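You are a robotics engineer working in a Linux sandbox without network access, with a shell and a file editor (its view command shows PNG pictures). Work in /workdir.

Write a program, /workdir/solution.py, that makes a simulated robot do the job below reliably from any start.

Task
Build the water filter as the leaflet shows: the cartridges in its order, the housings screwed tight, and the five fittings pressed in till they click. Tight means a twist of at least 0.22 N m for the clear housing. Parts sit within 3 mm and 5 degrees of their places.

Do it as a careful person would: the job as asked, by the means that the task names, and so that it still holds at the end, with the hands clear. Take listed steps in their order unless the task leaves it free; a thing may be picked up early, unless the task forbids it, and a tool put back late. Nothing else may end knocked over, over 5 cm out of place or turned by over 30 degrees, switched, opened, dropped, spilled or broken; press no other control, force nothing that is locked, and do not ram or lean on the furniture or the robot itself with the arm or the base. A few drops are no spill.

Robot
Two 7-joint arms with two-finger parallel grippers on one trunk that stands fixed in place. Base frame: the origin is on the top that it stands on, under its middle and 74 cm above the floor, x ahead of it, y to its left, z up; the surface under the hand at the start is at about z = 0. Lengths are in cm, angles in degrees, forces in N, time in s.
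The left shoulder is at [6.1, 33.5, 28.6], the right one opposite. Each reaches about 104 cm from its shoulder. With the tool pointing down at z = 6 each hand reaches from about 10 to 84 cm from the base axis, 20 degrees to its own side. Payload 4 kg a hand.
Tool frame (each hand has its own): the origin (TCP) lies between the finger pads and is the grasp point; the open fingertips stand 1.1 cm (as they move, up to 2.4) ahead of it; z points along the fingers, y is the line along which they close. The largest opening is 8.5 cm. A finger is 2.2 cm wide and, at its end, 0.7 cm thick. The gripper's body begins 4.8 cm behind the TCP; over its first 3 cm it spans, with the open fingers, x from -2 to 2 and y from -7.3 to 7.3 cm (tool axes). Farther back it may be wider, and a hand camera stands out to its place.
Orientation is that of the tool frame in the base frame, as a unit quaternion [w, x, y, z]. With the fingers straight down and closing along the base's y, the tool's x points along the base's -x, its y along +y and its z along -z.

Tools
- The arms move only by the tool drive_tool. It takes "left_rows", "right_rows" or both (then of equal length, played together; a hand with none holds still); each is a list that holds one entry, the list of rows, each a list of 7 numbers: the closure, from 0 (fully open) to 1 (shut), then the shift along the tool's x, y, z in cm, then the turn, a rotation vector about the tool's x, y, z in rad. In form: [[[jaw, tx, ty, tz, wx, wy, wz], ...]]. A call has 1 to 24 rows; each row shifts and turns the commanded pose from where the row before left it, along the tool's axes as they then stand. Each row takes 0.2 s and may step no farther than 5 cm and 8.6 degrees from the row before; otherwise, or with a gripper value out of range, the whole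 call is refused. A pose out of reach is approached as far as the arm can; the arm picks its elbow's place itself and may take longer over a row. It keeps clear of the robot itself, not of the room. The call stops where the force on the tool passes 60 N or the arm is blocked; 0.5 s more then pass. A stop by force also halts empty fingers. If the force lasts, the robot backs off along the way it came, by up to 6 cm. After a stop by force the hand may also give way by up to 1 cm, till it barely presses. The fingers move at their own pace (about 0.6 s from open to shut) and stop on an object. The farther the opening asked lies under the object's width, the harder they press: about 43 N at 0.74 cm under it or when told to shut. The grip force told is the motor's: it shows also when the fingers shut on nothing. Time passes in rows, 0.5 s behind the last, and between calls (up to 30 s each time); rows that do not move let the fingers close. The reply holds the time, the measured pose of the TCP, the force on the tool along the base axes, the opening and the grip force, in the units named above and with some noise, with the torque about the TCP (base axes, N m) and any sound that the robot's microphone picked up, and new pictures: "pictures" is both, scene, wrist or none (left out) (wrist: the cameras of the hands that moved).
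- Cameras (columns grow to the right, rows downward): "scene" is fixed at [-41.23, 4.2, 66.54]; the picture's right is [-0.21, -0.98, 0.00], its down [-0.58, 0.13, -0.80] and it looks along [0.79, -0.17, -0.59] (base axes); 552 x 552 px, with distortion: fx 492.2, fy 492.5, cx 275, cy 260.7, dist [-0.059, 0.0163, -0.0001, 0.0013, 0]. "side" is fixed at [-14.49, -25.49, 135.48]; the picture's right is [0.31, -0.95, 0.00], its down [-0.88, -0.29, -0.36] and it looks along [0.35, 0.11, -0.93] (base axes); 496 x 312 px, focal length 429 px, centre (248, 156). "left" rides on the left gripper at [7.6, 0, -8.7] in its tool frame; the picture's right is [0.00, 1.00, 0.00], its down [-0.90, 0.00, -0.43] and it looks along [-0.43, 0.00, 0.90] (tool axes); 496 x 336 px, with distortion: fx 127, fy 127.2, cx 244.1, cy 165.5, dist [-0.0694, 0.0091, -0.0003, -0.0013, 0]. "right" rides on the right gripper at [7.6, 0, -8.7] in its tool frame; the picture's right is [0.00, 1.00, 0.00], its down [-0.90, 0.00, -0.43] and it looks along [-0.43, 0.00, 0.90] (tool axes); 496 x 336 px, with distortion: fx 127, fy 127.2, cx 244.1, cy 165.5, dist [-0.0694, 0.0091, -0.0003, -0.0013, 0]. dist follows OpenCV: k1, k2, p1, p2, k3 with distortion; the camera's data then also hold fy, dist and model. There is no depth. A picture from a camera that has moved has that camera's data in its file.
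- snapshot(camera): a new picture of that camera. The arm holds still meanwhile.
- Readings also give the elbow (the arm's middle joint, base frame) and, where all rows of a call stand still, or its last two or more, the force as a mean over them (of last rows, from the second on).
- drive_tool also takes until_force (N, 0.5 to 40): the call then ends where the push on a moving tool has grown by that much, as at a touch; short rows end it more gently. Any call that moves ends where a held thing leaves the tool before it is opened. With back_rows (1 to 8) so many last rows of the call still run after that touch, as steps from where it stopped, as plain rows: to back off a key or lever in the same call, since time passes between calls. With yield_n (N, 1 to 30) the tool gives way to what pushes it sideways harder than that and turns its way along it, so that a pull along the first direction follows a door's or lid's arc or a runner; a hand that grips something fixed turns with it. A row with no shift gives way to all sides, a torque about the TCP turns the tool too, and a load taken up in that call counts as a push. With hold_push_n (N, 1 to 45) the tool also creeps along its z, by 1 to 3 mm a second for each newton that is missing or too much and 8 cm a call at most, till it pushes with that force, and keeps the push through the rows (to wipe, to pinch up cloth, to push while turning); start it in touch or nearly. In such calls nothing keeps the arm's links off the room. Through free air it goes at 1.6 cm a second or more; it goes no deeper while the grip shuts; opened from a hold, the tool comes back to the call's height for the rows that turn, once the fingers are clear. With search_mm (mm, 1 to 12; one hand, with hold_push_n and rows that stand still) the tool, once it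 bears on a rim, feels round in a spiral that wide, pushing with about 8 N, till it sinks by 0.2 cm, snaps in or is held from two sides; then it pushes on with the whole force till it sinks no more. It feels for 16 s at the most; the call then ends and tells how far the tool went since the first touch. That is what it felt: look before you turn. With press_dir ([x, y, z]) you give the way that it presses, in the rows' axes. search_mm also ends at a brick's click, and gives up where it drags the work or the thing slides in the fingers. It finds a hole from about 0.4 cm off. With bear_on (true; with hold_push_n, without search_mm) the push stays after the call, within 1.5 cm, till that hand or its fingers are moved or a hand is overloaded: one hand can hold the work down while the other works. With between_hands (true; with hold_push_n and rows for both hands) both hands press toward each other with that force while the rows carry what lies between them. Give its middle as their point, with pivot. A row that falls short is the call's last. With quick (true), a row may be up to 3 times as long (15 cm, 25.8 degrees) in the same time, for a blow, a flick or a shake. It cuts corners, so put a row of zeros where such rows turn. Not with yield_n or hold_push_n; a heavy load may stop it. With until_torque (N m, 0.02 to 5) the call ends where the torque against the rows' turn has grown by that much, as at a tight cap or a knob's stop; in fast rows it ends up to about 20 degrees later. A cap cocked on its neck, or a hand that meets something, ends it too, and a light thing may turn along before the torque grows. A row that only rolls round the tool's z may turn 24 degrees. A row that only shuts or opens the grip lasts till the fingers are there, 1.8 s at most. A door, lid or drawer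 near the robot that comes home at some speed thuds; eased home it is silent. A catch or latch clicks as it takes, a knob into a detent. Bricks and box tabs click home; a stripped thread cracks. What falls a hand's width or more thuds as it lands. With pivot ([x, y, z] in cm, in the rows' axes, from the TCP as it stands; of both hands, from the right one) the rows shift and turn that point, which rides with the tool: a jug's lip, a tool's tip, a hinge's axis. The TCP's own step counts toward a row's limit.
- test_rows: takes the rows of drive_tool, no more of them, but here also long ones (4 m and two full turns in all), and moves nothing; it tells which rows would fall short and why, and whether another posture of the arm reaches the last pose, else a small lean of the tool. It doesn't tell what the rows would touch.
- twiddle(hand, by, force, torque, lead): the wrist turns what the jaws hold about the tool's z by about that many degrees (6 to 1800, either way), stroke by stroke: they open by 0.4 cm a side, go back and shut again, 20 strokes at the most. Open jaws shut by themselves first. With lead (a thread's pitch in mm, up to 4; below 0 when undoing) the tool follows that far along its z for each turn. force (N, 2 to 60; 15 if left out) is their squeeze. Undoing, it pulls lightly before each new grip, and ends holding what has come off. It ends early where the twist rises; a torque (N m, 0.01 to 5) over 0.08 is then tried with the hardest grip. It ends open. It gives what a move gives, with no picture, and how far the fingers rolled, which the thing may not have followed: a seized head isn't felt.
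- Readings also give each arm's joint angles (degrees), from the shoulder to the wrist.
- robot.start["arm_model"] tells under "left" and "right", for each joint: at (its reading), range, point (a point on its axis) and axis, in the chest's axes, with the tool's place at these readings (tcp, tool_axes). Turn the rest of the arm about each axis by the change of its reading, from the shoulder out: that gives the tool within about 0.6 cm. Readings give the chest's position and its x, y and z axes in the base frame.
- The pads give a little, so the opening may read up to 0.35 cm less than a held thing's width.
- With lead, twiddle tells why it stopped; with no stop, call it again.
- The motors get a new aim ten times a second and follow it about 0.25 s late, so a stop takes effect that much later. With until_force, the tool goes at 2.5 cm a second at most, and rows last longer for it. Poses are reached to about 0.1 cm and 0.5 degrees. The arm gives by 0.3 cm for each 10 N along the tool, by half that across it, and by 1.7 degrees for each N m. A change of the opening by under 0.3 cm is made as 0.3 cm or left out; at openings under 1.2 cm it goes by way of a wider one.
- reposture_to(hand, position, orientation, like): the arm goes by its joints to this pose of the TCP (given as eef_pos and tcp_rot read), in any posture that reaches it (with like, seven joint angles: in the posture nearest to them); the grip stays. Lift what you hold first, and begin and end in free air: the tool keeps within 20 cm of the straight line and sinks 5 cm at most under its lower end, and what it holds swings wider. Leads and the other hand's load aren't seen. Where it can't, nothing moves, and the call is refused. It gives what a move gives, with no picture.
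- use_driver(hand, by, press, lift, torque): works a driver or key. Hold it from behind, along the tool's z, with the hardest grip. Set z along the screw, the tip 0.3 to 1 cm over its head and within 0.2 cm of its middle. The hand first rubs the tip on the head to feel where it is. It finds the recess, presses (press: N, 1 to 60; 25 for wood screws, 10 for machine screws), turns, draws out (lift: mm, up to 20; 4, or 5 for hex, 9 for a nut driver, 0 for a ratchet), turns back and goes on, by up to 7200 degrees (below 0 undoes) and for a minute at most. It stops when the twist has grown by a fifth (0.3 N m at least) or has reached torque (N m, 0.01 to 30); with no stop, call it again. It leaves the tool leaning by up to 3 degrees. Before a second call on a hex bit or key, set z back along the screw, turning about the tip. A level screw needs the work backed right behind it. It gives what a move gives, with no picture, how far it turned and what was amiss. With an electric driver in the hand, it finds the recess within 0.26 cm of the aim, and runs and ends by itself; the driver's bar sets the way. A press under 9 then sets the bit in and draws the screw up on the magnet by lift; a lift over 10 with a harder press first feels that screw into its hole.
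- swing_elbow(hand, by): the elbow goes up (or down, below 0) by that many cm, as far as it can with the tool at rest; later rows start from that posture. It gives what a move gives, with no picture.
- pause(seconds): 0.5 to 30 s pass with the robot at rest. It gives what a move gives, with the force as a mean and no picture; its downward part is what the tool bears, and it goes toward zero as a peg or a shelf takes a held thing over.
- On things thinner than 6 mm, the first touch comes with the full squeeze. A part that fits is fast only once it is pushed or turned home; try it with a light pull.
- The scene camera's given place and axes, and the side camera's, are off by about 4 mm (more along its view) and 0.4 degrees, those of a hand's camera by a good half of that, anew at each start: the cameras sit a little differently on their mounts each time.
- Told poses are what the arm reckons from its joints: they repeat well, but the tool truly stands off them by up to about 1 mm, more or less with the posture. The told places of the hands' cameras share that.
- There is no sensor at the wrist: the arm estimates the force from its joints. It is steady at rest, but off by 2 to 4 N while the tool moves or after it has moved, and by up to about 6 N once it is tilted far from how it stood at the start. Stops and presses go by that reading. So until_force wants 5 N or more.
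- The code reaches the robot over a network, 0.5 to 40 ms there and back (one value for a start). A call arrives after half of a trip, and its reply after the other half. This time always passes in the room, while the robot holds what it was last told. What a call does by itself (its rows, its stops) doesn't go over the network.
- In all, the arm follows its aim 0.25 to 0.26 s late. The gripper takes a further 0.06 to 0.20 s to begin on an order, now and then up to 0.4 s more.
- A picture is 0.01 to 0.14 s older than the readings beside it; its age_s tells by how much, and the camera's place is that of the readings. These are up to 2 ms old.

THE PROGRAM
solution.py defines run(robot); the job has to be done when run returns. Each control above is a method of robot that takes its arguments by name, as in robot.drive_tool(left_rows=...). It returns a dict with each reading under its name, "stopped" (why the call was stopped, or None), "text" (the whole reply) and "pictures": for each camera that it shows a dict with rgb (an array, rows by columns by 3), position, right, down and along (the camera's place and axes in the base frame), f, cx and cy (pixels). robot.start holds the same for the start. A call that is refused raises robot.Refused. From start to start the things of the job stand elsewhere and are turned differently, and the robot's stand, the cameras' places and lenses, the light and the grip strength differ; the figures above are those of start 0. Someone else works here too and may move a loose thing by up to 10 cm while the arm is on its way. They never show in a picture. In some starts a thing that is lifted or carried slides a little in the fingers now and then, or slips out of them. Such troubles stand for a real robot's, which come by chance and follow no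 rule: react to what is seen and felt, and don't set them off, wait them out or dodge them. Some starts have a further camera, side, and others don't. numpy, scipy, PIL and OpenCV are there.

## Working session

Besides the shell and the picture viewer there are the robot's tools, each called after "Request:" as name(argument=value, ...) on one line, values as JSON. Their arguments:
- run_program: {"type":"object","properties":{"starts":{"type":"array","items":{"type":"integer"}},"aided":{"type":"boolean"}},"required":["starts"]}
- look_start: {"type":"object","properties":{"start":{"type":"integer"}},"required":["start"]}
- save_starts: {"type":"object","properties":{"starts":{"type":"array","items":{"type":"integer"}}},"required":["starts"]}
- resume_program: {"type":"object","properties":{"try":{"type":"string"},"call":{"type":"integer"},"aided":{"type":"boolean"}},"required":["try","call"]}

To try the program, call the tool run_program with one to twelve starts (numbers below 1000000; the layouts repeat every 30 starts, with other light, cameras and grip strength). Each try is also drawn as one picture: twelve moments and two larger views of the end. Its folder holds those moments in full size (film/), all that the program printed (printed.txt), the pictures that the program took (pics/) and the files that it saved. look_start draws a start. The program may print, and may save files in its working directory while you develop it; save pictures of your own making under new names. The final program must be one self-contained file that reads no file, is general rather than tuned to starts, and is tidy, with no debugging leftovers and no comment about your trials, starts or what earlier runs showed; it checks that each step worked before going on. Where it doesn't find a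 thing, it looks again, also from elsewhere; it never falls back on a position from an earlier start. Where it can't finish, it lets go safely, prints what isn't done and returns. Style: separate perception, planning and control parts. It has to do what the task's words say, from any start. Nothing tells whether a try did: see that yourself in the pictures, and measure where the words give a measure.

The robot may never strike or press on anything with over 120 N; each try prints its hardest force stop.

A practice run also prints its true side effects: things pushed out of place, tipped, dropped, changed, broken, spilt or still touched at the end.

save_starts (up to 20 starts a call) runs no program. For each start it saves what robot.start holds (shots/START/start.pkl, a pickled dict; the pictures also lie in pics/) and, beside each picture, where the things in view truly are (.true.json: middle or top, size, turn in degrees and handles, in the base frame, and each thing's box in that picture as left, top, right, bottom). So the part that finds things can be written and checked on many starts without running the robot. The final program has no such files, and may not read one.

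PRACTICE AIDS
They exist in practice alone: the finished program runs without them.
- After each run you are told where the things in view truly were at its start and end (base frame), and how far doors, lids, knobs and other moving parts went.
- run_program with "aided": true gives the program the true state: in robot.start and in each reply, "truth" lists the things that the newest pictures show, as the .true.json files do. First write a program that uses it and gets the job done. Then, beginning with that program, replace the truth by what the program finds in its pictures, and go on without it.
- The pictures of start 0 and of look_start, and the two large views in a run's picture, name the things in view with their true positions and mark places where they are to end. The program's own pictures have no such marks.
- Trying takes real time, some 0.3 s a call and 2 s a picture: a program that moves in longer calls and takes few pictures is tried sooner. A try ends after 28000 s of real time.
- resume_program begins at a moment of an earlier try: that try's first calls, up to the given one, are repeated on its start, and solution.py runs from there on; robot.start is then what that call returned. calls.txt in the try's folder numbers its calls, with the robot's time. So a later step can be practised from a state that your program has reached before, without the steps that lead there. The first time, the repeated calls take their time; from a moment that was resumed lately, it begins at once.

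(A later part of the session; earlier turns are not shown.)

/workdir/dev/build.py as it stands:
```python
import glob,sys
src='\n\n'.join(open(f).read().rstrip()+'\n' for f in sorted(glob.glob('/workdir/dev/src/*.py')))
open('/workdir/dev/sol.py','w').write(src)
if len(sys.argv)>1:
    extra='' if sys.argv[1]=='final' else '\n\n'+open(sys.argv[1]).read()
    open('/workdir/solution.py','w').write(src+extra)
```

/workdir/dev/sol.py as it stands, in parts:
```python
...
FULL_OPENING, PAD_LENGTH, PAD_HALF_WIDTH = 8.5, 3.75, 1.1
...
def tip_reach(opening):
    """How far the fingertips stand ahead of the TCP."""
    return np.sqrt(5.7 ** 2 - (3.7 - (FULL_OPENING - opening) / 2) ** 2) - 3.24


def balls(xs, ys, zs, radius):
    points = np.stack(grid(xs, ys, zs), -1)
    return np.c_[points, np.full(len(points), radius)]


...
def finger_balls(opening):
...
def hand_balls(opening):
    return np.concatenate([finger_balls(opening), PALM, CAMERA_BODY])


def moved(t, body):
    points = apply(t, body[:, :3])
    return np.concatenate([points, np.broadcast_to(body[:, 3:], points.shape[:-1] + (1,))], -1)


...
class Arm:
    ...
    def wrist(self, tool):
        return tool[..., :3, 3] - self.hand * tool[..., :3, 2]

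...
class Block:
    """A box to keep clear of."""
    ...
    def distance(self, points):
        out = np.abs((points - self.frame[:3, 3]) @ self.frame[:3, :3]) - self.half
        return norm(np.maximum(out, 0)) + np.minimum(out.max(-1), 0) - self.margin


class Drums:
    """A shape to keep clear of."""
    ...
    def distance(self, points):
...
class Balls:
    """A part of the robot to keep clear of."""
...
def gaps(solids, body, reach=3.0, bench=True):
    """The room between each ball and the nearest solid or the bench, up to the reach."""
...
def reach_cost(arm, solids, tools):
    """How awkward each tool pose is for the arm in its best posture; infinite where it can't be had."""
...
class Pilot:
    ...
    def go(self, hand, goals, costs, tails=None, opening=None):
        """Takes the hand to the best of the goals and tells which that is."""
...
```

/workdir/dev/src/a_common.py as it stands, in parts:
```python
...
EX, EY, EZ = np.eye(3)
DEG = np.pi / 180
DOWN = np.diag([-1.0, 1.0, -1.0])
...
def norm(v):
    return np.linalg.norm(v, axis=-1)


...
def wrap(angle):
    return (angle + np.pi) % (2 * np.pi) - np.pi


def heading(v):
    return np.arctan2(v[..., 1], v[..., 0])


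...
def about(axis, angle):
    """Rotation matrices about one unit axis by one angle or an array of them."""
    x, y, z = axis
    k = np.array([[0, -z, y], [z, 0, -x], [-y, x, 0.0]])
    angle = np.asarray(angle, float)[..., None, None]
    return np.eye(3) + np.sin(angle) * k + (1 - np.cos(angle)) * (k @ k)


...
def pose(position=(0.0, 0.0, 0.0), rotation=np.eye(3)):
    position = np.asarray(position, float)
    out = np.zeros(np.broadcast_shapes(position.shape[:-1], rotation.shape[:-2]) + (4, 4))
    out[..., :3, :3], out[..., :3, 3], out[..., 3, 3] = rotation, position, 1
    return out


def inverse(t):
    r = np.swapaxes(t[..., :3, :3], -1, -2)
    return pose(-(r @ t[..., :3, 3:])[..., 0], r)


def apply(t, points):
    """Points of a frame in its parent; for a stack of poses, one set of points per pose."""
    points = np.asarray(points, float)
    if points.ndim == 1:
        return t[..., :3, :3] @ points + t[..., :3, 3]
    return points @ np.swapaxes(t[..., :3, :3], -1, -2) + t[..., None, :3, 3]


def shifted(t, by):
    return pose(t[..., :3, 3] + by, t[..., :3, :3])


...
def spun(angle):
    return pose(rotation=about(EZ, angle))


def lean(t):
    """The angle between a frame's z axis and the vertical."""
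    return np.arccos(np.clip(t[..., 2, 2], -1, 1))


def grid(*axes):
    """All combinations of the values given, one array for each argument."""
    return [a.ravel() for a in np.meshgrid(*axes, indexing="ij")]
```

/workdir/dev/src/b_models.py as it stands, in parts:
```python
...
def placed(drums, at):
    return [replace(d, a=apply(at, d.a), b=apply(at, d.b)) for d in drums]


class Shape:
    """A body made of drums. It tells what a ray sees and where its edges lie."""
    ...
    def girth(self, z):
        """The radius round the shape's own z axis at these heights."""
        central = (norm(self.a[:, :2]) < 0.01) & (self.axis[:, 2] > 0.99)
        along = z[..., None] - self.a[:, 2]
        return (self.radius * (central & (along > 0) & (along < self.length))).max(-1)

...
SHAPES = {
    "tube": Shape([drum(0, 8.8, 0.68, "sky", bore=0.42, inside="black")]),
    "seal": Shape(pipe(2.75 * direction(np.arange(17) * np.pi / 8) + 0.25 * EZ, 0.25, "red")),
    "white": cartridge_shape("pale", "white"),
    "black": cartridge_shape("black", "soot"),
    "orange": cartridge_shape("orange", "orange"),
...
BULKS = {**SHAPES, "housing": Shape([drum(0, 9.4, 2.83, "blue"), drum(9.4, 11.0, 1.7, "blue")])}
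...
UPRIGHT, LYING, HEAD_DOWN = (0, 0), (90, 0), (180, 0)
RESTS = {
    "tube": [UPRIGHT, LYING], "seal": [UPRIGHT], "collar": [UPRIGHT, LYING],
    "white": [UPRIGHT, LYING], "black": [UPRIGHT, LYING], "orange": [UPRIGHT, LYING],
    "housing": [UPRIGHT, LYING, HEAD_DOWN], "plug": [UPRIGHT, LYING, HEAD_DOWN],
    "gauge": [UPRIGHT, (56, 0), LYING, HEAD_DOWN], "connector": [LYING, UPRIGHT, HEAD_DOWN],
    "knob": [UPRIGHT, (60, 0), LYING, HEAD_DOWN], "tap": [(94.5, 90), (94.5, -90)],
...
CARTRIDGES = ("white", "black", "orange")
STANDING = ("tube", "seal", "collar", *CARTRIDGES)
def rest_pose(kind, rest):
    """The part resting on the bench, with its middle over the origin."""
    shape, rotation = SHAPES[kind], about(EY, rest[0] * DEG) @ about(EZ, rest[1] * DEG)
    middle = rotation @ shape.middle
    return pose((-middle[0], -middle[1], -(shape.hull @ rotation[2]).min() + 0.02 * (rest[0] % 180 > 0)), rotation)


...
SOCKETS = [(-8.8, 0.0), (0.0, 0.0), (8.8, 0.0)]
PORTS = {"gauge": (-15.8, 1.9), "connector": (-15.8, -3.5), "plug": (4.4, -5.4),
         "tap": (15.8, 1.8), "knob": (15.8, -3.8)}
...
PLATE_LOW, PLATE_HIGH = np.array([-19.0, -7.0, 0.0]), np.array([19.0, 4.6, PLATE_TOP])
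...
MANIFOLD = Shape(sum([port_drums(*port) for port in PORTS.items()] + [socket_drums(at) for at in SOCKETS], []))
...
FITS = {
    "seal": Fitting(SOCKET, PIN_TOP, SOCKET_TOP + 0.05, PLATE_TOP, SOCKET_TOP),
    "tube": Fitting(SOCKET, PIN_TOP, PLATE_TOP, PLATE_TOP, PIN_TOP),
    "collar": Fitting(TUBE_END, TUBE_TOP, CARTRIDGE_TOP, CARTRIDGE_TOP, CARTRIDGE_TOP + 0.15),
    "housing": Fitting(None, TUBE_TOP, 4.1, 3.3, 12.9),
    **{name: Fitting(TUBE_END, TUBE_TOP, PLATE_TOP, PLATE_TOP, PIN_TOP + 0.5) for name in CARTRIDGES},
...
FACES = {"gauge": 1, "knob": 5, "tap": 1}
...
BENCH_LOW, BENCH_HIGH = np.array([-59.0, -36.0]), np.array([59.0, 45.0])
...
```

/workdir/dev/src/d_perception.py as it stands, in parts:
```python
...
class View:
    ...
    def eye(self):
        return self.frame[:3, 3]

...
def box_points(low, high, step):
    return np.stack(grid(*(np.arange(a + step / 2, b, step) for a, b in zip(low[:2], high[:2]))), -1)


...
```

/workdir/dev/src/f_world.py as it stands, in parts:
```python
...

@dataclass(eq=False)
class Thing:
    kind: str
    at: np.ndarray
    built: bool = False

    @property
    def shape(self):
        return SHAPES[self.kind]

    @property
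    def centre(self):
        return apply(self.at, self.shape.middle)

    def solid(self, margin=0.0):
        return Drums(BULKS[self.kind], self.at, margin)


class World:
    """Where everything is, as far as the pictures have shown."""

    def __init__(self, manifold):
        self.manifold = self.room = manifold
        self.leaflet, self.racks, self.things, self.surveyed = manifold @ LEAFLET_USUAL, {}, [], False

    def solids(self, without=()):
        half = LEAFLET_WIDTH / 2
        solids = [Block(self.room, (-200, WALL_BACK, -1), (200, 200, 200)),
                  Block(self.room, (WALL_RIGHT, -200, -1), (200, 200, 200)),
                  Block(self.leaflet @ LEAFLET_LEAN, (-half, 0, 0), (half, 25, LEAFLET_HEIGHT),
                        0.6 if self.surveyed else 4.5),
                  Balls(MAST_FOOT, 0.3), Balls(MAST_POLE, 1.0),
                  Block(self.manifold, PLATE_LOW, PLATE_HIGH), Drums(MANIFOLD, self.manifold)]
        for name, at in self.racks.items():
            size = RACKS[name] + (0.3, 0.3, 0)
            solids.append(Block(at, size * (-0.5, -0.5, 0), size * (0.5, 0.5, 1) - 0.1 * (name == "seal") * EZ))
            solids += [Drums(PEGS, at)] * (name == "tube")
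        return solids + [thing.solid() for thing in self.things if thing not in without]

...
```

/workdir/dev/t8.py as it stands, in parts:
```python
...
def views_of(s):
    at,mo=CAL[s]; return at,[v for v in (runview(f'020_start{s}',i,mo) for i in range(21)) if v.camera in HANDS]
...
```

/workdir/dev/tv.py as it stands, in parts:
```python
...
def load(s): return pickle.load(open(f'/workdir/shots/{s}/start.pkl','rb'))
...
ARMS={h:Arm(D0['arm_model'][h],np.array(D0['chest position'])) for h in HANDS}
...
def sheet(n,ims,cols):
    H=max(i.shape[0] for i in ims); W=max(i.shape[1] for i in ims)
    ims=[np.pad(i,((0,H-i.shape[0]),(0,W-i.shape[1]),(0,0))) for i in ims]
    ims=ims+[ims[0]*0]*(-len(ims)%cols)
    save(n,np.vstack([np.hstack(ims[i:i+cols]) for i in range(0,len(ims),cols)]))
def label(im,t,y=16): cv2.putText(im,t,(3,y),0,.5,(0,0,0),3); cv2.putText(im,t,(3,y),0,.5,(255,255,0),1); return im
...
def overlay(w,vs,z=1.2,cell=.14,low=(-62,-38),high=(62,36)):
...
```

```bash
cd /workdir/dev; cat > src/fg_grips.py <<'E'
# ======================================================================================
# Planning: grips and moves
# ======================================================================================

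MOST_TILT = 63 * DEG
LIFT, HOVER = 4.5, 2.0


@dataclass
class Grips:
    """Tool poses in a part's frame and their costs, by grip and by azimuth round the part.

    For each grip also the width between the pads and the opening with which the fingers come and go.
    """
    tools: np.ndarray
    costs: np.ndarray
    widths: np.ndarray
    openings: np.ndarray

    def __getitem__(self, index):
        return Grips(*(values[index] for values in vars(self).values()))


@dataclass
class Stance:
    """A pose of a part, the height that fingertips must stay above, and how far it rises to be clear."""
    at: np.ndarray
    floor: float
    rise: float = LIFT
    tilt: float = MOST_TILT
    faces: int = 0


@dataclass
class Move:
    """Ways in which one hand can take a part, best first. Without a stop-over the part goes to its seat."""
    hand: str
    tools: np.ndarray
    costs: np.ndarray
    widths: np.ndarray
    openings: np.ndarray
    stopover: Stance = None


def all_round(tips, pitches, costs, widths, openings, count=24):
    """Grips from the places of the fingertips and the tool's pitch against the part's axis."""
    rotation = about(EY, pitches) @ DOWN
    tools = pose(tips - tip_reach(widths)[:, None] * rotation[..., 2], rotation)
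    tools = spun(np.arange(count) * 2 * np.pi / count) @ tools[:, None]
    return Grips(tools, np.tile(costs[:, None], count), widths, openings)


def on_edge(point, pitches):
    """Places of the fingertips' middle that put their lowest edge on a point."""
    return point + (PAD_HALF_WIDTH * np.sign(pitches))[:, None] * (about(EY, pitches) @ DOWN)[..., 0]


def fitting_round(kind, grips):
    """The grips, without those in which the hand would meet the part anywhere but with its pads."""
    part = [Drums(BULKS[kind], np.eye(4))]
    count = None if kind == "tap" else 1
    for i, (width, opening) in enumerate(zip(grips.widths, grips.openings)):
        body = np.concatenate([finger_balls(width + 0.5)] + [hand_balls(opening) + [0, 0, -back, 0.15] for back in (0, 3)])
        grips.costs[i] += np.where(gaps(part, moved(grips.tools[i, :count], body), 0.5, False).min(1) > 0, 0, np.inf)
    return grips[np.isfinite(grips.costs).any(1)]


@lru_cache(None)
def grips_of(kind):
    """All grips across a part's axis in which a stretch of one of its drums lies well on the pads."""
    if kind == "seal":
        pitches = np.arange(-3, 4) * 12 * DEG
        tips = on_edge(np.array([0, 2.75, 0.04]), pitches) - np.outer(np.sign(pitches), 0.5 * DOWN[0])
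        return all_round(tips, pitches, 8 * np.abs(pitches), np.full(7, 0.65), np.full(7, 2.2))
    shape = BULKS[kind]
    top = shape.hull[:, 2].max()
    pitches, heights, depths = grid(np.arange(-10, 11) * 15 * DEG, np.arange(0.1, top, max(0.25, top / 24)),
                                    (0.25, 0.6, 1.1, 1.8))
    rotation = about(EY, pitches) @ DOWN
    tips = heights[:, None] * EZ + depths[:, None] * rotation[..., 2]
    finger = apply(pose(tips, rotation), balls(np.linspace(-1.2, 1.2, 13), [0], np.arange(-4.1, 0.15, 0.2), 0)[:, :3])
    half = np.sqrt(np.maximum(shape.girth(finger[..., 2]) ** 2 - finger[..., 0] ** 2, 0)).max(1)
    axis = np.arange(0.025, top, 0.05)
    x, _, z = np.moveaxis(apply(inverse(pose(tips, rotation)), np.outer(axis, EZ)), -1, 0)
    bite = np.minimum(PAD_HALF_WIDTH - np.abs(x), np.minimum(-z, z + PAD_LENGTH))
    contact = (bite > 0.05) & (shape.girth(axis) > half[:, None] - 0.01)
    hold, bite = np.clip(0.05 * contact.sum(1), 0.01, 2.4), (bite * contact).max(1)
    lever = np.abs(contact @ axis / np.maximum(contact.sum(1), 1) - top / 2) * np.abs(np.sin(pitches))
    costs = 2.5 / hold + 3 * np.maximum(0.8 - bite, 0) + 0.4 * lever + 0.2 * depths
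    widths = 2 * (shape.girth(axis) * contact).max(1)
    good = (hold > 0.45) & (bite > 0.25) & ((kind != "housing") | (widths < 4) | (np.abs(pitches) > 25 * DEG))
    grips = all_round(tips[good], pitches[good], costs[good], widths[good], widths[good] + 2.2, 10 if kind == "knob" else 24)
    if kind == "knob":
        flat_or_corner = np.outer(grips.widths > 2.5, np.resize([1, -1], 10))
        grips.tools = grips.tools @ pose(0.15 * flat_or_corner[..., None] * EY)
    return fitting_round(kind, grips)


@lru_cache(None)
def presses_of(kind):
    """Tool poses that put the fingertips where a part is pressed: on its top, its ring or its shoulder."""
    height, opening = {"seal": (0.5, 5.25), "tap": (3.6, 1.3)}.get(kind, (SHAPES[kind].hull[:, 2].max(), 0.0))
    pitches = np.array([-55, -45, -35, 35, 45, 55] if kind == "tap" else [-36, -24, -12, 0, 12, 24, 36]) * DEG
    openings = np.full(len(pitches), opening)
    grips = all_round(on_edge(height * EZ, pitches), pitches, 4 * np.abs(pitches), openings, openings)
    if kind == "tap":
        raised = moved(shifted(grips.tools, 0.4 * EZ), hand_balls(opening))
        grips.costs[gaps([Drums(SHAPES[kind], np.eye(4))], raised, 0.5, False).min(-1) < 0.2] = np.inf
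    return grips


def way_out(tools, widths):
    """The tool drawn back along its fingers till they are clear of the part."""
    return tools @ pose(np.multiply.outer(-4.0 - widths / 2, EZ))


def rough_costs(grips, stance):
    """What each grip costs on a part in this stance, as far as its tilt and its fingertips' height tell."""
    tools = stance.at @ grips.tools
    x, y, z, height = np.moveaxis(tools[..., 2, :], -1, 0)
    tilt = np.arccos(np.clip(-z, -1, 1))
    spare = (height + z * tip_reach(grips.widths)[:, None] - PAD_HALF_WIDTH * np.abs(x)
             - (grips.openings[:, None] / 2 + 0.7) * np.abs(y) - stance.floor)
    costs = grips.costs / 2 + 2.5 * tilt ** 2 + 10 * np.abs(y) + 4 * np.maximum(0.25 - spare, 0)
    return np.where((tilt < stance.tilt) & (spare > 0), costs, np.inf)


def stance_costs(arm, solids, grips, stance):
    """What each grip costs an arm on a part in this stance; infinite where the hand can't come, stand and go."""
    costs = rough_costs(grips, stance)
    tools = stance.at @ grips.tools
    stops = np.stack([tools, shifted(tools, stance.rise * EZ), way_out(tools, grips.widths[:, None])], 2)
    own = solids + [Balls(arm.column, 0.5)]
    fingers = len(finger_balls(0))
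    for opening in np.unique(grips.openings):
        live = np.isfinite(costs) & (grips.openings == opening)[:, None]
        body = moved(stops[live], hand_balls(opening))
        near = gaps(own, body[..., :fingers, :], 1.0, False).min((1, 2), initial=1)
        far = gaps(own, body[..., fingers:, :], 2.0).min((1, 2), initial=2)
        costs[live] += np.where((near > 0.05) & (far > 0.5), 2 * (1 - near) + 1.5 * (2 - far), np.inf)
    live = np.isfinite(costs)
    costs[live] += reach_cost(arm, solids, stops[live]).max(1, initial=0)
    return costs


def facing_cost(faces, angle):
    miss = np.abs(wrap(faces * angle)) / max(faces, 1)
    return 5 * (miss > 2 * DEG) + 3 * miss


def best_move(arms, solids, grips, source, target):
    """The cheapest way to take a part from one stance to another in one grip, or None."""
    rough = rough_costs(grips, source).min(1) + rough_costs(grips, target).min(1)
    family = np.round(grips.tools[:, 0, 0, 2], 2) + 10 * np.round(grips.tools[:, 0, 2, 2], 2) + 1000 * grips.widths
    chosen = []
    for i in np.argsort(rough)[:np.isfinite(rough).sum()]:
        kin = [j for j in chosen if family[j] == family[i]]
        if len(kin) < 2 and all(norm((grips.tools[i] - grips.tools[j])[0, :3, 3]) > 0.8 for j in kin):
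            chosen.append(i)
    grips, best = grips[chosen], None
    count = grips.costs.shape[1]
    turns = facing_cost(target.faces, np.subtract.outer(np.arange(count), np.arange(count)) * 2 * np.pi / count)
    for hand, arm in arms.items():
        near = solids + [Balls(a.column, 0.5) for a in arms.values() if a is not arm]
        costs = stance_costs(arm, near, grips, source)
        live = np.isfinite(costs).any(1)
        costs[live] += (stance_costs(arm, near, grips[live], target)[:, None] + turns).min(2, initial=np.inf)
        g, a = np.unravel_index(np.argsort(costs, None)[:min(20, np.isfinite(costs).sum())], costs.shape)
        if len(g) and (best is None or costs[g[0], a[0]] < best.costs[0]):
            best = Move(hand, grips.tools[g, a], costs[g, a], grips.widths[g], grips.openings[g])
    return best


def free_spots(world, solids, shoulders, near, size, count):
    """Places on the bench with room round them, at a good distance from these shoulders."""
    cells = box_points(BENCH_LOW + 8, BENCH_HIGH - 8, 2.5)
    points = apply(world.room, np.c_[cells, np.zeros(len(cells))])
    room = np.min([gaps(solids, np.c_[points + z * EZ, np.zeros(len(points))], 16, False) for z in (1, 8)], 0) - size / 2
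    costs = 0.7 * np.maximum(9 - room, 0) + 0.02 * norm(points - near) + np.where(room > 2.5, 0, np.inf)
    costs += sum(0.4 * np.maximum(np.abs(norm((points - s)[:, :2]) - 45) - 8, 0) for s in shoulders)
    spots = []
    while len(spots) < count and np.isfinite(costs.min()):
        spots.append(points[costs.argmin()])
        costs[norm(points - spots[-1]) < 9] = np.inf
    return spots


def stopovers(world, solids, shoulders, thing):
    """Stances on the bench that are no farther from upright than the part is now."""
    stands = thing.kind in (*STANDING, "housing")
    rests = [UPRIGHT, LYING] if stands else [RESTS["tap"][0] if thing.kind == "tap" else LYING]
    size = np.ptp(thing.shape.hull, axis=0)
    for rest in rests:
        for spot in free_spots(world, solids, shoulders, thing.centre, size[0] if rest == UPRIGHT else size[2], 4):
            for yaw in [0] if rest == UPRIGHT else np.arange(4) * np.pi / 2 + heading(thing.at[:3, 2]):
                yield Stance(pose(spot, about(EZ, yaw)) @ rest_pose(thing.kind, rest), floor_for(thing.kind, 0.0))


def floor_for(kind, level):
    return level if kind == "seal" else level + 0.1


def stance_of(world, thing):
    """How a part stands now, with the rims and ports that it may be standing among."""
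    low = apply(thing.at, thing.shape.hull)[:, 2].min()
    over_plate = Block(world.manifold, PLATE_LOW, PLATE_HIGH + 20 * EZ).distance(thing.centre) < 0
    if over_plate and lean(thing.at) < 20 * DEG:
        fitting = FITS[thing.kind]
        return Stance(thing.at, max(floor_for(thing.kind, low), fitting.fingers), max(LIFT, fitting.entry + HOVER - low))
    return Stance(thing.at, floor_for(thing.kind, low))


def seat_stance(world, seat):
    fitting = FITS[seat.kind]
    return Stance(world.pose_of(seat, fitting.release), fitting.fingers, fitting.entry + HOVER - fitting.release,
                  DEG if seat.kind == "housing" else MOST_TILT, FACES.get(seat.kind, 0))


def plan_move(arms, world, thing, seat, direct_only=False):
    """A move to the seat, or else to a place on the bench from which the seat can be reached."""
    solids, grips = world.solids(without=[thing]), grips_of(thing.kind)
    source, target = stance_of(world, thing), seat_stance(world, seat)
    direct = best_move(arms, solids, grips, source, target)
    if direct or direct_only:
        return direct
    shoulders = [min((arm.shoulder for arm in arms.values()), key=lambda s: abs(norm((s - point)[:2]) - 42))
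                 for point in (thing.centre, target.at[:3, 3])]
    offers = []
    for stopover in stopovers(world, solids + [Balls(arm.column) for arm in arms.values()], shoulders, thing):
        first = best_move(arms, solids, grips, source, stopover)
        if first:
            second = best_move(arms, solids, grips, stopover, target)
            offers.append((first.costs[0] + (second.costs[0] if second else 99), replace(first, stopover=stopover)))
            if sum(cost < 99 for cost, _ in offers) > (0 if lean(stopover.at) < DEG else 3):
                break
    return min(offers, key=lambda offer: offer[0])[1] if offers else None
E
python3 - <<'E'
p='/workdir/dev/src/f_world.py'; s=open(p).read()
s=s.replace('''class World:''','''@dataclass(eq=False)
class Seat:
    """A place on the manifold, the kind of part that belongs there, and the part once it is in."""
    kind: str
    place: tuple
    name: str
    thing: Thing = None
    done: bool = False


def seats_in_order(cartridges):
    """The leaflet's steps, for its order of the cartridges."""
    layers = (["seal"] * 3, ["tube"] * 3, cartridges, ["collar"] * 3, ["housing"] * 3)
    names = {name: f"{name} cartridge" for name in CARTRIDGES}
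    seats = [Seat(kind, SOCKETS[i], f"the {names.get(kind, kind)} of socket {i + 1}")
             for layer in layers for i, kind in enumerate(layer)]
    return seats + [Seat(kind, PORTS[kind], f"the {kind}") for kind in ("plug", "gauge", "connector", "tap", "knob")]


class World:''')
s=s.replace('''    def solids(self, without=()):''','''    def pose_of(self, seat, height):
        return self.manifold @ pose((*seat.place, height))

    def assembly(self):
        """The manifold with the parts built onto it, as one shape."""
        back = inverse(self.manifold)
        return Shape(sum((placed(thing.shape.drums, back @ thing.at) for thing in self.things
                          if thing.built and thing.kind != "seal"), MANIFOLD.drums))

    def move_manifold(self, at):
        for thing in self.things:
            if thing.built:
                thing.at = at @ inverse(self.manifold) @ thing.at
        self.manifold = at

    def solids(self, without=()):''')
s=s.replace('''- 0.1 * (name == "seal") * EZ''','''- 0.2 * (name == "seal") * EZ''')
open(p,'w').write(s)
E
python3 build.py; cat > t16.py <<'E'
from tv import *
import sys
for k in SHAPES:
    t=time.process_time(); g=grips_of(k); print(k,len(g.widths),np.unique(g.widths),'%.1f'%(time.process_time()-t),end='; ')
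print()
def desc(th,m):
    if m is None: return 'NONE'
    T=th.at@m.tools[0]; return f"{m.hand[0]}{m.costs[0]:.0f}/{np.degrees(np.arccos(-T[2,2])):.0f}"+('v' if m.stopover else '')
def simulate(s):
    w=pickle.load(open(f'worlds/{s}.pkl','rb')); line=''; t=time.process_time()
    for seat in seats_in_order(CARTRIDGES):
        ths=[t for t in w.things if t.kind==seat.kind and not t.built]
        if not ths: line+=f' {seat.kind}:missing'; continue
        th=ths[0]; line+=f' {seat.kind[:3]}:'
        for _ in range(3):
            m=plan_move(ARMS,w,th,seat); line+=desc(th,m)
            if m is None or m.stopover is None: break
            th.at=m.stopover.at
        th.at=w.pose_of(seat,FITS[seat.kind].home); th.built=True
    print(s,line,'cpu %.0f'%(time.process_time()-t))
for s in map(int,sys.argv[1:]): simulate(s)
E
(python3 t16.py 0 1 2 3 4 5 > /tmp/a.txt 2>&1 & python3 t16.py 6 7 8 9 10 11 > /tmp/b.txt 2>&1; wait); cat /tmp/a.txt; tail -n 6 /tmp/b.txt
```

```text
/workdir/dev/t16.py:8: RuntimeWarning: invalid value encountered in arccos
  T=th.at@m.tools[0]; return f"{m.hand[0]}{m.costs[0]:.0f}/{np.degrees(np.arccos(-T[2,2])):.0f}"+('v' if m.stopover else '')
tube 1928 [1.36] 3.0; seal 7 [0.65] 0.0; white 1898 [3.84] 2.8; black 1898 [3.84] 2.8; orange 1898 [3.84] 3.0; collar 407 [3.04] 0.6; housing 1420 [3.4  5.66] 2.5; plug 683 [0.96 1.84] 1.0; gauge 825 [1.  3.6] 1.2; connector 1157 [1.4  2.16] 1.7; knob 621 [1.  1.6 3.1] 0.9; tap 1497 [0.  0.7 2.2] 4.5; 
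0  sea:l5/0 sea:r5/0 sea:l5/0 tub:r1/0 tub:r1/0 tub:l1/0 whi:r2/15 bla:l1/0 ora:r1/0 col:l3/0 col:r3/nan col:r3/0 hou:r5/30vl3/0 hou:r4/45vr2/0 hou:r4/45vr2/0 plu:NONE gau:l2/0 con:r8/45 tap:r8/49 kno:r3/15 cpu 5
1  sea:l5/0 sea:l5/0 sea:r5/0 tub:l1/0 tub:l2/0 tub:l1/0 whi:r1/0 bla:r1/0 ora:l1/0 col:l4/0 col:r3/0 col:r3/0 hou:r2/15vl6/30vl2/0 hou:r4/45vr2/0 hou:r4/45vr2/0 plu:NONE gau:r3/0 con:r9/30 tap:NONE kno:r3/0 cpu 6
2  sea:r5/0 sea:l5/0 sea:l5/0 tub:l2/15 tub:l1/15 tub:l2/15 whi:l5/45 bla:r1/0 ora:l1/0 col:r6/15 col:r4/0 col:l3/0 hou:r5/30vr2/0 hou:l6/30vl2/0 hou:l7/60vl2/0 plu:l13/60vr10/30 gau:r3/0 con:l4/15vl7/30 tap:l7/50 kno:l3/15 cpu 2
3  sea:l5/0 sea:l5/0 sea:l5/0 tub:l1/0 tub:r1/0 tub:r1/0 whi:r2/0 bla:l1/0 ora:l1/0 col:l3/0 col:l6/15 col:r3/0 hou:l5/60vl2/0 hou:l9/33vr2/0 hou:r1/0vr9/33vl2/0 plu:NONE gau:l3/0 con:l11/45vr8/30 tap:r13/34 kno:l3/0 cpu 3
4  sea:l5/0 sea:l5/0 seal:missing tub:r4/15 tub:r3/15 tub:l1/15 whi:l2/0 bla:r1/0 ora:l3/30 col:r3/0 col:r3/0 col:l3/0 hou:l8/33vl2/0 hou:l6/30vl2/0 hou:l6/60vr2/0 plu:l11/60vr11/30 gau:l13/30 con:NONE tap:l3/10vr7/50 kno:l3/0 cpu 2
5  sea:l5/0 sea:l5/0 sea:l5/0 tub:r1/0 tub:r1/0 tub:l1/0 whi:r1/0 bla:l2/15 ora:l2/15 col:l3/0 col:r3/0 col:r3/0 hou:r4/45vr2/0 hou:r4/45vl2/0 hou:l11/33vl2/0 plu:NONE gau:r2/0 con:r8/30 tap:r9/50 kno:r12/60vl8/30 cpu 2
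6  sea:l5/0 sea:l5/0 sea:r5/0 tub:l1/0 tub:l1/0 tub:l1/0 whi:r1/0 bla:r1/0 ora:r1/0 col:l3/0 col:l3/0 col:r3/0 hou:r5/30vl3/0 hou:r4/45vr2/0 hou:r6/30vr2/0 plu:r4/0vr8/30 gau:r7/4 con:l2/0vr8/45 tap:r3/11vr7/50 kno:r3/0 cpu 5
7  sea:l6/0 sea:l5/0 sea:l5/0 tub:l3/30 tub:l2/15 tub:l1/15 whi:l2/15 bla:l2/15 ora:l1/0 col:l5/0 col:l3/0 col:r3/0 hou:l6/45vl2/0 hou:l4/45vl2/0 hou:l4/45vr2/0 plu:NONE gau:l4/11 con:l8/30 tap:l7/50 kno:l3/0 cpu 1
8  sea:l5/0 sea:l5/0 sea:l5/0 tub:l1/0 tub:l1/0 tub:r1/15 whi:l1/0 bla:l1/0 ora:l2/0 col:l3/0 col:r5/0 col:r4/0 hou:r9/33vl2/0 hou:r4/45vl2/0 hou:r4/0 plu:NONE gau:r6/45 con:l4/0vr7/45 tap:r7/50 kno:l15/0 cpu 2
9  sea:l6/0 sea:l5/0 sea:l5/0 tub:l2/15 tub:l1/15 tub:l1/15 whi:l2/15 bla:l2/15 ora:l2/15 col:l5/0 col:l3/0 col:l3/0 hou:l4/45vl2/0 hou:l8/30vl2/0 hou:r9/33vr2/0 plu:NONE gau:l2/15 con:l3/15vl7/30 tap:l8/49 kno:l3/0 cpu 2
10  sea:l5/0 sea:l5/0 sea:l5/0 tub:r1/0 tub:r1/0 tub:r1/0 whi:l1/0 bla:r2/15 ora:l1/0 col:l3/0 col:l3/0 collar:missing hou:r8/33vr2/0 hou:r11/61vl2/0 hou:NONE plu:l13/60vl9/30 gau:r2/0 con:l9/30 tap:r14/34 kno:l4/15 cpu 2
11  sea:l5/0 sea:l5/0 sea:l5/0 tub:l1/15 tub:r4/15 tub:r1/15 whi:l2/0 bla:l3/30 ora:r1/0 col:l6/0 col:l3/0 col:r3/0 hou:l2/15vl6/30vl2/0 hou:r4/45vl2/0 hou:l2/0 plu:r14/60vr9/30 gau:r2/0 con:r2/0vl7/30 tap:l23/34 kno:l13/60vr10/60 cpu 3
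```

```bash
cd /workdir/dev; python3 - <<'E'
p='src/fg_grips.py'; s=open(p).read()
a=s.index("    for i, (width, opening) in enumerate(zip(grips.widths"); b=s.index("    return grips[np.isfinite(grips.costs).any(1)]")
s=s[:a]+'''    for width in np.unique(grips.widths):
        body = np.concatenate([finger_balls(width + 0.5)]
                              + [hand_balls(width + SPREAD) + [0, 0, -back, 0.15] for back in (0, 3)])
        alike = np.flatnonzero(grips.widths == width)
        for batch in np.array_split(alike, len(alike) // 40 + 1):
            room = gaps(part, moved(grips.tools[batch, :count], body), 0.1, False).min(-1)
            grips.costs[batch] += np.where(room > 0, 0, np.inf)
'''+s[b:]
s=s.replace("LIFT, HOVER = 4.5, 2.0","LIFT, HOVER, SPREAD = 4.5, 2.0, 2.2")
s=s.replace("np.full(7, 2.2))","np.full(7, SPREAD))")
s=s.replace("widths[good] + 2.2, 10 if","widths[good] + SPREAD,\n                      10 if")
s=s.replace('''np.arange(0.1, top, max(0.25, top / 24)),
                                    (0.25, 0.6, 1.1, 1.8))''','''np.arange(0.1, top, max(0.12, top / 36)),
                                    (0.3, 0.45, 0.7, 1.1, 1.8))''')
s=s.replace("(shape.girth(axis) > half[:, None] - 0.01)","(shape.girth(axis) > np.maximum(half[:, None] - 0.01, 0))")
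s=s.replace('''                yield Stance(pose(spot, about(EZ, yaw)) @ rest_pose''','''                at = pose(spot + 0.3 * (size[2] < 5 and not stands) * EZ, about(EZ, yaw))
                yield Stance(at @ rest_pose''')
open(p,'w').write(s)
E
python3 build.py; sed -i 's/np.arccos(-T\[2,2\])/np.arccos(min(1,-T[2,2]))/' t16.py
(python3 t16.py 0 1 2 3 4 5 > /tmp/a.txt 2>&1 & python3 t16.py 6 7 8 9 10 11 > /tmp/b.txt 2>&1; wait); head -1 /tmp/a.txt; tail -qn 6 /tmp/a.txt /tmp/b.txt | sed 's/ sea.*col[^ ]* / /'
cat > t17.py <<'E'
from t8 import *
ims=[]
for s,k,i in ((1,'tap',0),(4,'connector',0),(10,'housing',2),(11,'tap',0)):
    w=pickle.load(open(f'worlds/{s}.pkl','rb')); th=[t for t in w.things if t.kind==k][i]; print(s,k,th.centre,th.at[:3,2],th.at[:3,0])
    c=apply(inverse(w.room),th.centre); ims.append(label(overlay(w,views_of(s)[1],.6,.1,c[:2]-15,c[:2]+15),f'{s} {k}'))
sheet('ortho',ims,4)
E
python3 t17.py
```

```text
tube 3634 [1.36] 0.2; seal 7 [0.65] 0.0; white 3586 [3.84] 0.1; black 3586 [3.84] 0.1; orange 3586 [3.84] 0.1; collar 1031 [3.04] 0.0; housing 2687 [3.4  5.66] 0.2; plug 1821 [0.96 1.84] 0.1; gauge 2288 [1.  1.7 3.6] 0.1; connector 2799 [0.96 1.4  2.16] 0.1; knob 1694 [1.  1.6 3.1] 0.1; tap 2807 [0.7  0.96 2.2 ] 4.4; 
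0  hou:r5/30vl3/0 hou:r4/45vr2/0 hou:r4/45vr2/0 plu:r9/30vr3/0vr3/0v gau:l2/0 con:r8/30 tap:r8/49 kno:r3/15 cpu 7
1  hou:r2/15vl6/30vl2/0 hou:r4/45vr2/0 hou:r4/45vr2/0 plu:l9/30vr3/0vr3/0v gau:r3/0 con:r8/30 tap:r14/56vr7/50 kno:r3/0 cpu 8
2  hou:r5/30vr2/0 hou:l6/30vl2/0 hou:l7/60vl2/0 plu:l10/60vl3/0vl3/0v gau:r4/0 con:l4/15vl7/30 tap:l7/50 kno:l3/15 cpu 2
3  hou:l5/60vl2/0 hou:l8/33vr2/0 hou:r1/0vl10/47vl2/0 plu:r9/30vl3/0vl3/0v gau:l3/0 con:NONE tap:r13/34 kno:l3/0 cpu 4
4  hou:l7/33vl2/0 hou:l6/30vl2/0 hou:l5/60vr2/0 plu:l9/60vr3/0vr3/0v gau:r6/15 con:NONE tap:l3/10vr7/50 kno:l3/0 cpu 3
5  hou:r4/45vr2/0 hou:r4/45vl2/0 hou:l10/33vl2/0 plu:r10/30vl3/0vl3/0v gau:r2/0 con:r8/30 tap:r9/50 kno:r11/60vl9/30 cpu 3
6  hou:r5/30vl3/0 hou:r4/45vr2/0 hou:r6/30vr2/0 plu:r4/0vr3/0vr3/0v gau:r6/11 con:l2/0vl8/30 tap:r3/11vr7/50 kno:r3/0 cpu 7
7  hou:l6/30vl2/0 hou:l4/45vl2/0 hou:l4/45vr2/0 plu:l11/30vl3/0vl3/0v gau:l4/11 con:l9/30 tap:l7/50 kno:l3/0 cpu 2
8  hou:r9/33vl2/0 hou:r4/45vl2/0 hou:r4/0 plu:l9/30vl3/0vl3/0v gau:r6/45 con:l4/15vr8/30 tap:r7/50 kno:l15/0 cpu 3
9  hou:l4/45vl2/0 hou:l8/30vl2/0 hou:r8/33vr2/0 plu:r10/30vl3/0vr3/0v gau:l2/15 con:l3/15vl7/30 tap:l8/49 kno:l3/0 cpu 3
10  hou:r8/33vr2/0 hou:r11/61vl2/0 hou:NONE plu:l9/60vl3/0vl3/0v gau:r2/0 con:l8/30 tap:r14/34 kno:l4/15 cpu 3
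11  hou:l2/15vl5/30vl2/0 hou:r4/45vl2/0 hou:l2/0 plu:r12/60vr3/0vr3/0v gau:r2/0 con:r2/0vl7/30 tap:l23/34 kno:l11/45vr11/60 cpu 5
1 tap [ 69.94 -21.42   0.86] [ 0.58  0.81 -0.08] [-0.81  0.58 -0.  ]
4 connector [23.78 -9.86  1.08] [-1.   0.1  0. ] [-0. -0. -1.]
10 housing [  9.09 -45.55   2.8 ] [-0.51  0.86  0.  ] [-0. -0. -1.]
11 tap [ 30.76 -19.14   0.86] [-0.36 -0.93 -0.08] [ 0.93 -0.36  0.  ]
```

View /workdir/v/ortho.png

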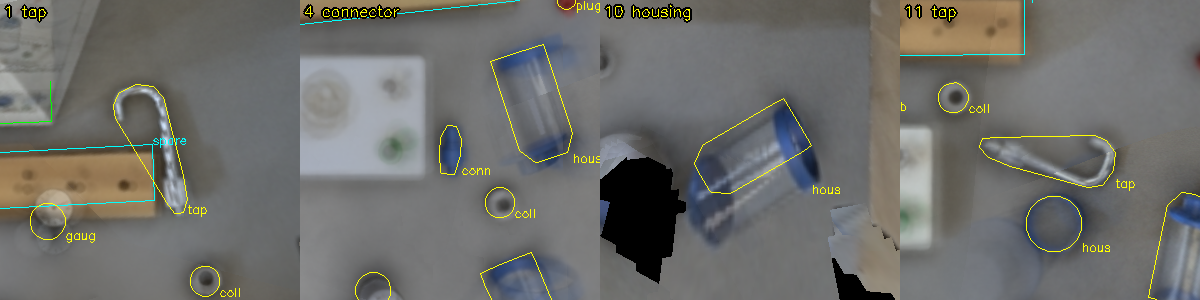

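```bash
cd /workdir/dev; cat > t18.py <<'E'
from tv import *
def why(w,th,st,hand,top=6,other=None):
    grips=grips_of(th.kind); arm=ARMS[hand]; solids=w.solids(without=[th])+[Balls(a.column,.5) for a in ARMS.values()]
    r=rough_costs(grips,st)
    if other is not None: r=r+rough_costs(grips,other).min(1)[:,None]
    seen=set()
    for i in np.argsort(r,None)[:np.isfinite(r).sum()]:
        g,a=np.unravel_index(i,r.shape); T=st.at@grips.tools[g,a]; key=(round(T[2,2],1),round(T[0,2],0),round(T[1,2],0),round(T[2,0],1),grips.widths[g])
        if key in seen: continue
        seen.add(key); stops=np.array([T,shifted(T,st.rise*EZ),way_out(T,grips.widths[g])]); b=moved(stops,hand_balls(grips.openings[g])); n=len(finger_balls(0))
        print(' ',key[1:],'tilt %.0f cost %.1f'%(np.degrees(np.arccos(min(1,-T[2,2]))),r[g,a]),'near',gaps(solids,b[:,:n],1,False).min(1),'far',gaps(solids,b[:,n:],2).min(1),'reach',reach_cost(arm,w.solids(without=[th]),stops),'span',norm(arm.wrist(stops)-arm.shoulder).round(0))
        if len(seen)>=top: break
if __name__=='__main__':
    w=pickle.load(open('worlds/0.pkl','rb')); th=[t for t in w.things if t.kind=='plug'][0]; seat=seats_in_order(CARTRIDGES)[15]
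    th.at=plan_move(ARMS,w,th,seat).stopover.at; print(th.centre); src=stance_of(w,th); print(src.floor)
    why(w,th,seat_stance(w,seat),'right',4,src); why(w,th,src,'right',3,seat_stance(w,seat))
    w=pickle.load(open('worlds/10.pkl','rb')); th=[t for t in w.things if t.kind=='housing'][2]; why(w,th,stance_of(w,th),'right',18)
E
python3 t18.py
```

```text
[ 52.88 -54.21   1.22]
0.41930907578469434
  (np.float64(-0.0), np.float64(-0.0), np.float64(0.0), np.float64(5.66)) tilt 0 cost 0.7 near [1. 1. 1.] far [-2.33 -2.41 -2.35] reach [inf inf inf] span [14. 16. 18.]
  (np.float64(0.0), np.float64(-0.0), np.float64(-0.3), np.float64(5.66)) tilt 15 cost 0.9 near [1.   1.   0.78] far [-6.08 -6.4  -6.41] reach [inf inf inf] span [ 7. 11. 13.]
  (np.float64(0.0), np.float64(-0.0), np.float64(0.3), np.float64(5.66)) tilt 15 cost 0.9 near [1.   1.   0.78] far [-1.58 -1.76 -2.96] reach [inf inf inf] span [ 7. 11. 13.]
  (np.float64(0.0), np.float64(-0.0), np.float64(-0.5), np.float64(5.66)) tilt 30 cost 1.3 near [ 0.38  0.34 -2.31] far [-5.89 -6.07 -5.82] reach [inf inf inf] span [ 6.  9. 12.]
  (np.float64(0.0), np.float64(-0.0), np.float64(0.5), np.float64(5.66)) tilt 30 cost 1.3 near [ 0.38  0.34 -2.31] far [-3.82 -3.85 -5.82] reach [inf inf inf] span [ 6.  9. 12.]
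  (np.float64(-0.0), np.float64(-0.0), np.float64(0.0), np.float64(3.4)) tilt 0 cost 2.1 near [-0.52 -0.57 -0.55] far [-6.66 -6.48 -7.2 ] reach [inf inf inf] span [10. 13. 14.]
  (np.float64(0.0), np.float64(-1.0), np.float64(-0.7), np.float64(5.66)) tilt 45 cost 2.1 near [-0.99 -0.81 -4.29] far [-5.57 -5.7  -6.19] reach [inf inf inf] span [12. 11. 16.]
  (np.float64(0.0), np.float64(-1.0), np.float64(0.7), np.float64(5.66)) tilt 45 cost 2.1 near [-0.99 -0.81 -4.29] far [-5.57 -5.7  -6.56] reach [inf inf inf] span [12. 11. 16.]
  (np.float64(-0.0), np.float64(1.0), np.float64(0.7), np.float64(5.66)) tilt 45 cost 2.1 near [1. 1. 1.] far [ 2.   2.  -1.4] reach [inf inf inf] span [35. 35. 39.]
  (np.float64(-0.0), np.float64(1.0), np.float64(-0.7), np.float64(5.66)) tilt 45 cost 2.1 near [1. 1. 1.] far [-1.86 -1.86 -6.01] reach [inf inf inf] span [35. 35. 39.]
  (np.float64(0.0), np.float64(-0.0), np.float64(-0.3), np.float64(3.4)) tilt 15 cost 2.2 near [-2.22 -2.07 -3.46] far [-4.97 -4.88 -5.44] reach [inf inf inf] span [ 7. 11. 12.]
  (np.float64(0.0), np.float64(-0.0), np.float64(0.3), np.float64(3.4)) tilt 15 cost 2.2 near [-2.22 -2.07 -3.46] far [-4.97 -4.88 -5.44] reach [inf inf inf] span [ 7. 11. 12.]
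  (np.float64(0.0), np.float64(-0.0), np.float64(-0.5), np.float64(3.4)) tilt 30 cost 3.2 near [-3.61 -3.72 -5.59] far [-5.96 -5.83 -5.68] reach [inf inf inf] span [11. 13. 15.]
  (np.float64(0.0), np.float64(-0.0), np.float64(0.5), np.float64(3.4)) tilt 30 cost 3.2 near [-3.61 -3.72 -5.59] far [-5.96 -5.83 -6.54] reach [inf inf inf] span [11. 13. 15.]
  (np.float64(0.0), np.float64(-1.0), np.float64(-0.9), np.float64(5.66)) tilt 60 cost 3.3 near [-1.8  -1.95 -5.32] far [-5.82 -5.85 -5.99] reach [inf inf inf] span [19. 17. 23.]
  (np.float64(0.0), np.float64(-1.0), np.float64(0.9), np.float64(5.66)) tilt 60 cost 3.3 near [-1.8  -1.95 -5.32] far [-5.94 -6.37 -5.99] reach [inf inf inf] span [19. 17. 23.]
  (np.float64(-0.0), np.float64(1.0), np.float64(0.9), np.float64(5.66)) tilt 60 cost 3.4 near [ 1.    1.   -1.04] far [ 0.04  0.04 -5.05] reach [inf inf inf] span [41. 41. 47.]
  (np.float64(-0.0), np.float64(1.0), np.float64(-0.9), np.float64(5.66)) tilt 60 cost 3.4 near [ 1.    1.   -1.04] far [-3.55 -3.55 -8.64] reach [inf inf inf] span [41. 41. 47.]
```

```bash
cd /workdir/dev; python3 - <<'E'
p='src/fg_grips.py'; s=open(p).read()
s=s.replace("(0.3, 0.45, 0.7, 1.1, 1.8))","(-0.3, -0.15, 0, 0.12, 0.25, 0.45, 0.7, 1.1, 1.8))")
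a=s.index("def best_move("); b=s.index("    count = grips.costs.shape[1]\n    turns")
s=s[:a]+'''def shortlist(grips, source, target):
    """For each pitch, width and azimuth the best grip and one elsewhere on the part, each also with less spread."""
    rough = rough_costs(grips, source) + rough_costs(grips, target).min(1, keepdims=True)
    family = np.unique(np.c_[grips.tools[:, 0, :3, 2], grips.widths].round(2), axis=0, return_inverse=True)[1].ravel()
    places, chosen = grips.tools[:, 0, :3, 3], set()
    for kin in (np.flatnonzero(family == f) for f in range(family.max() + 1)):
        costs = rough[kin]
        for _ in range(2):
            best = costs.argmin(0)
            chosen |= set(kin[best[np.isfinite(costs.min(0))]])
            costs = np.where(cdist(places[kin], places[kin[best]]) > 0.8, costs, np.inf)
    grips = grips[np.tile(np.array(sorted(chosen), int), 2)]
    grips.openings[len(chosen):] -= 1.3
    grips.costs[len(chosen):] += 2.5
    return grips


def best_move(arms, solids, grips, source, target):
    """The cheapest way to take a part from one stance to another in one grip, or None."""
    grips, best = shortlist(grips, source, target), None
'''+s[b:]
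s=s.replace("(width + 0.5)]","(width + 0.6)]")
open(p,'w').write(s)
E
python3 build.py
(python3 t16.py 0 1 2 3 4 5 > /tmp/a.txt 2>&1 & python3 t16.py 6 7 8 9 10 11 > /tmp/b.txt 2>&1; wait); head -1 /tmp/a.txt; tail -qn 6 /tmp/a.txt /tmp/b.txt | sed 's/ sea.*col[^ ]* / /'
```

```text
tube 5586 [1.36] 0.3; seal 7 [0.65] 0.0; white 5538 [3.84] 0.2; black 5538 [3.84] 0.2; orange 5538 [3.84] 0.2; collar 1298 [3.04] 0.0; housing 3977 [3.4  5.66] 0.3; plug 2504 [0.96 1.84] 0.1; gauge 3231 [1.  1.7 3.6] 0.2; connector 3939 [0.96 1.4  2.16] 0.3; knob 2299 [1.  1.6 3.1] 0.1; tap 4235 [0.7  0.96 2.2 ] 6.5; 
0  hou:r5/30vl3/0 hou:r4/45vr2/0 hou:r4/45vr2/0 plu:r8/30vr10/30 gau:l1/0 con:r7/45 tap:r8/49 kno:r3/15 cpu 12
1  hou:r2/15vl6/30vl2/0 hou:r4/45vr2/0 hou:r4/45vr2/0 plu:l8/30vr8/30 gau:r3/15 con:r8/30 tap:r14/56vr7/50 kno:r2/0 cpu 17
2  hou:r5/30vr2/0 hou:l6/30vl2/0 hou:l7/60vl2/0 plu:l10/60vr9/45 gau:r3/0 con:l4/15vl7/45 tap:l7/50 kno:l3/15 cpu 5
3  hou:l5/60vl2/0 hou:l8/33vr2/0 hou:r1/0vr10/30vl2/0 plu:r12/30vl9/30 gau:l3/0 con:r7/0vl7/60 tap:r12/34 kno:l2/0 cpu 7
4  hou:l7/33vl2/0 hou:l6/30vl2/0 hou:l5/60vr2/0 plu:l9/60vr11/30 gau:r5/15 con:l12/30 tap:r3/5vl7/50 kno:l2/0 cpu 5
5  hou:r4/45vr2/0 hou:r4/45vl2/0 hou:l9/33vl2/0 plu:l10/30vr3/0vl9/30 gau:r2/0 con:r8/30 tap:r8/50 kno:r11/60vl8/30 cpu 7
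6  hou:r5/30vl3/0 hou:r4/45vr2/0 hou:r6/30vr2/0 plu:r4/0vr8/30 gau:r6/11 con:l2/0vr7/60 tap:r3/11vr7/50 kno:r2/0 cpu 12
7  hou:l6/30vl2/0 hou:l4/45vl2/0 hou:l4/45vr2/0 plu:NONE gau:l4/11 con:l9/30 tap:l7/50 kno:l2/0 cpu 4
8  hou:r9/33vl2/0 hou:r4/45vl2/0 hou:r3/0 plu:l8/30vl9/45 gau:r6/45 con:l4/0vl7/60 tap:r7/50 kno:l12/0 cpu 6
9  hou:l4/45vl2/0 hou:l8/30vl2/0 hou:r8/33vr2/0 plu:r9/30vr11/30 gau:l2/15 con:l3/15vl7/60 tap:l7/49 kno:l2/0 cpu 5
10  hou:r8/33vr2/0 hou:r11/61vl2/0 hou:r19/45vl11/61vl2/0 plu:r8/30vl9/45 gau:r2/0 con:l9/30 tap:r9/49 kno:l4/15 cpu 6
11  hou:l2/15vl5/30vl2/0 hou:r4/45vl2/0 hou:l2/0 plu:r11/60vr11/30 gau:r2/0 con:r2/0vl7/45 tap:l23/34 kno:l11/45vr10/60 cpu 9
```

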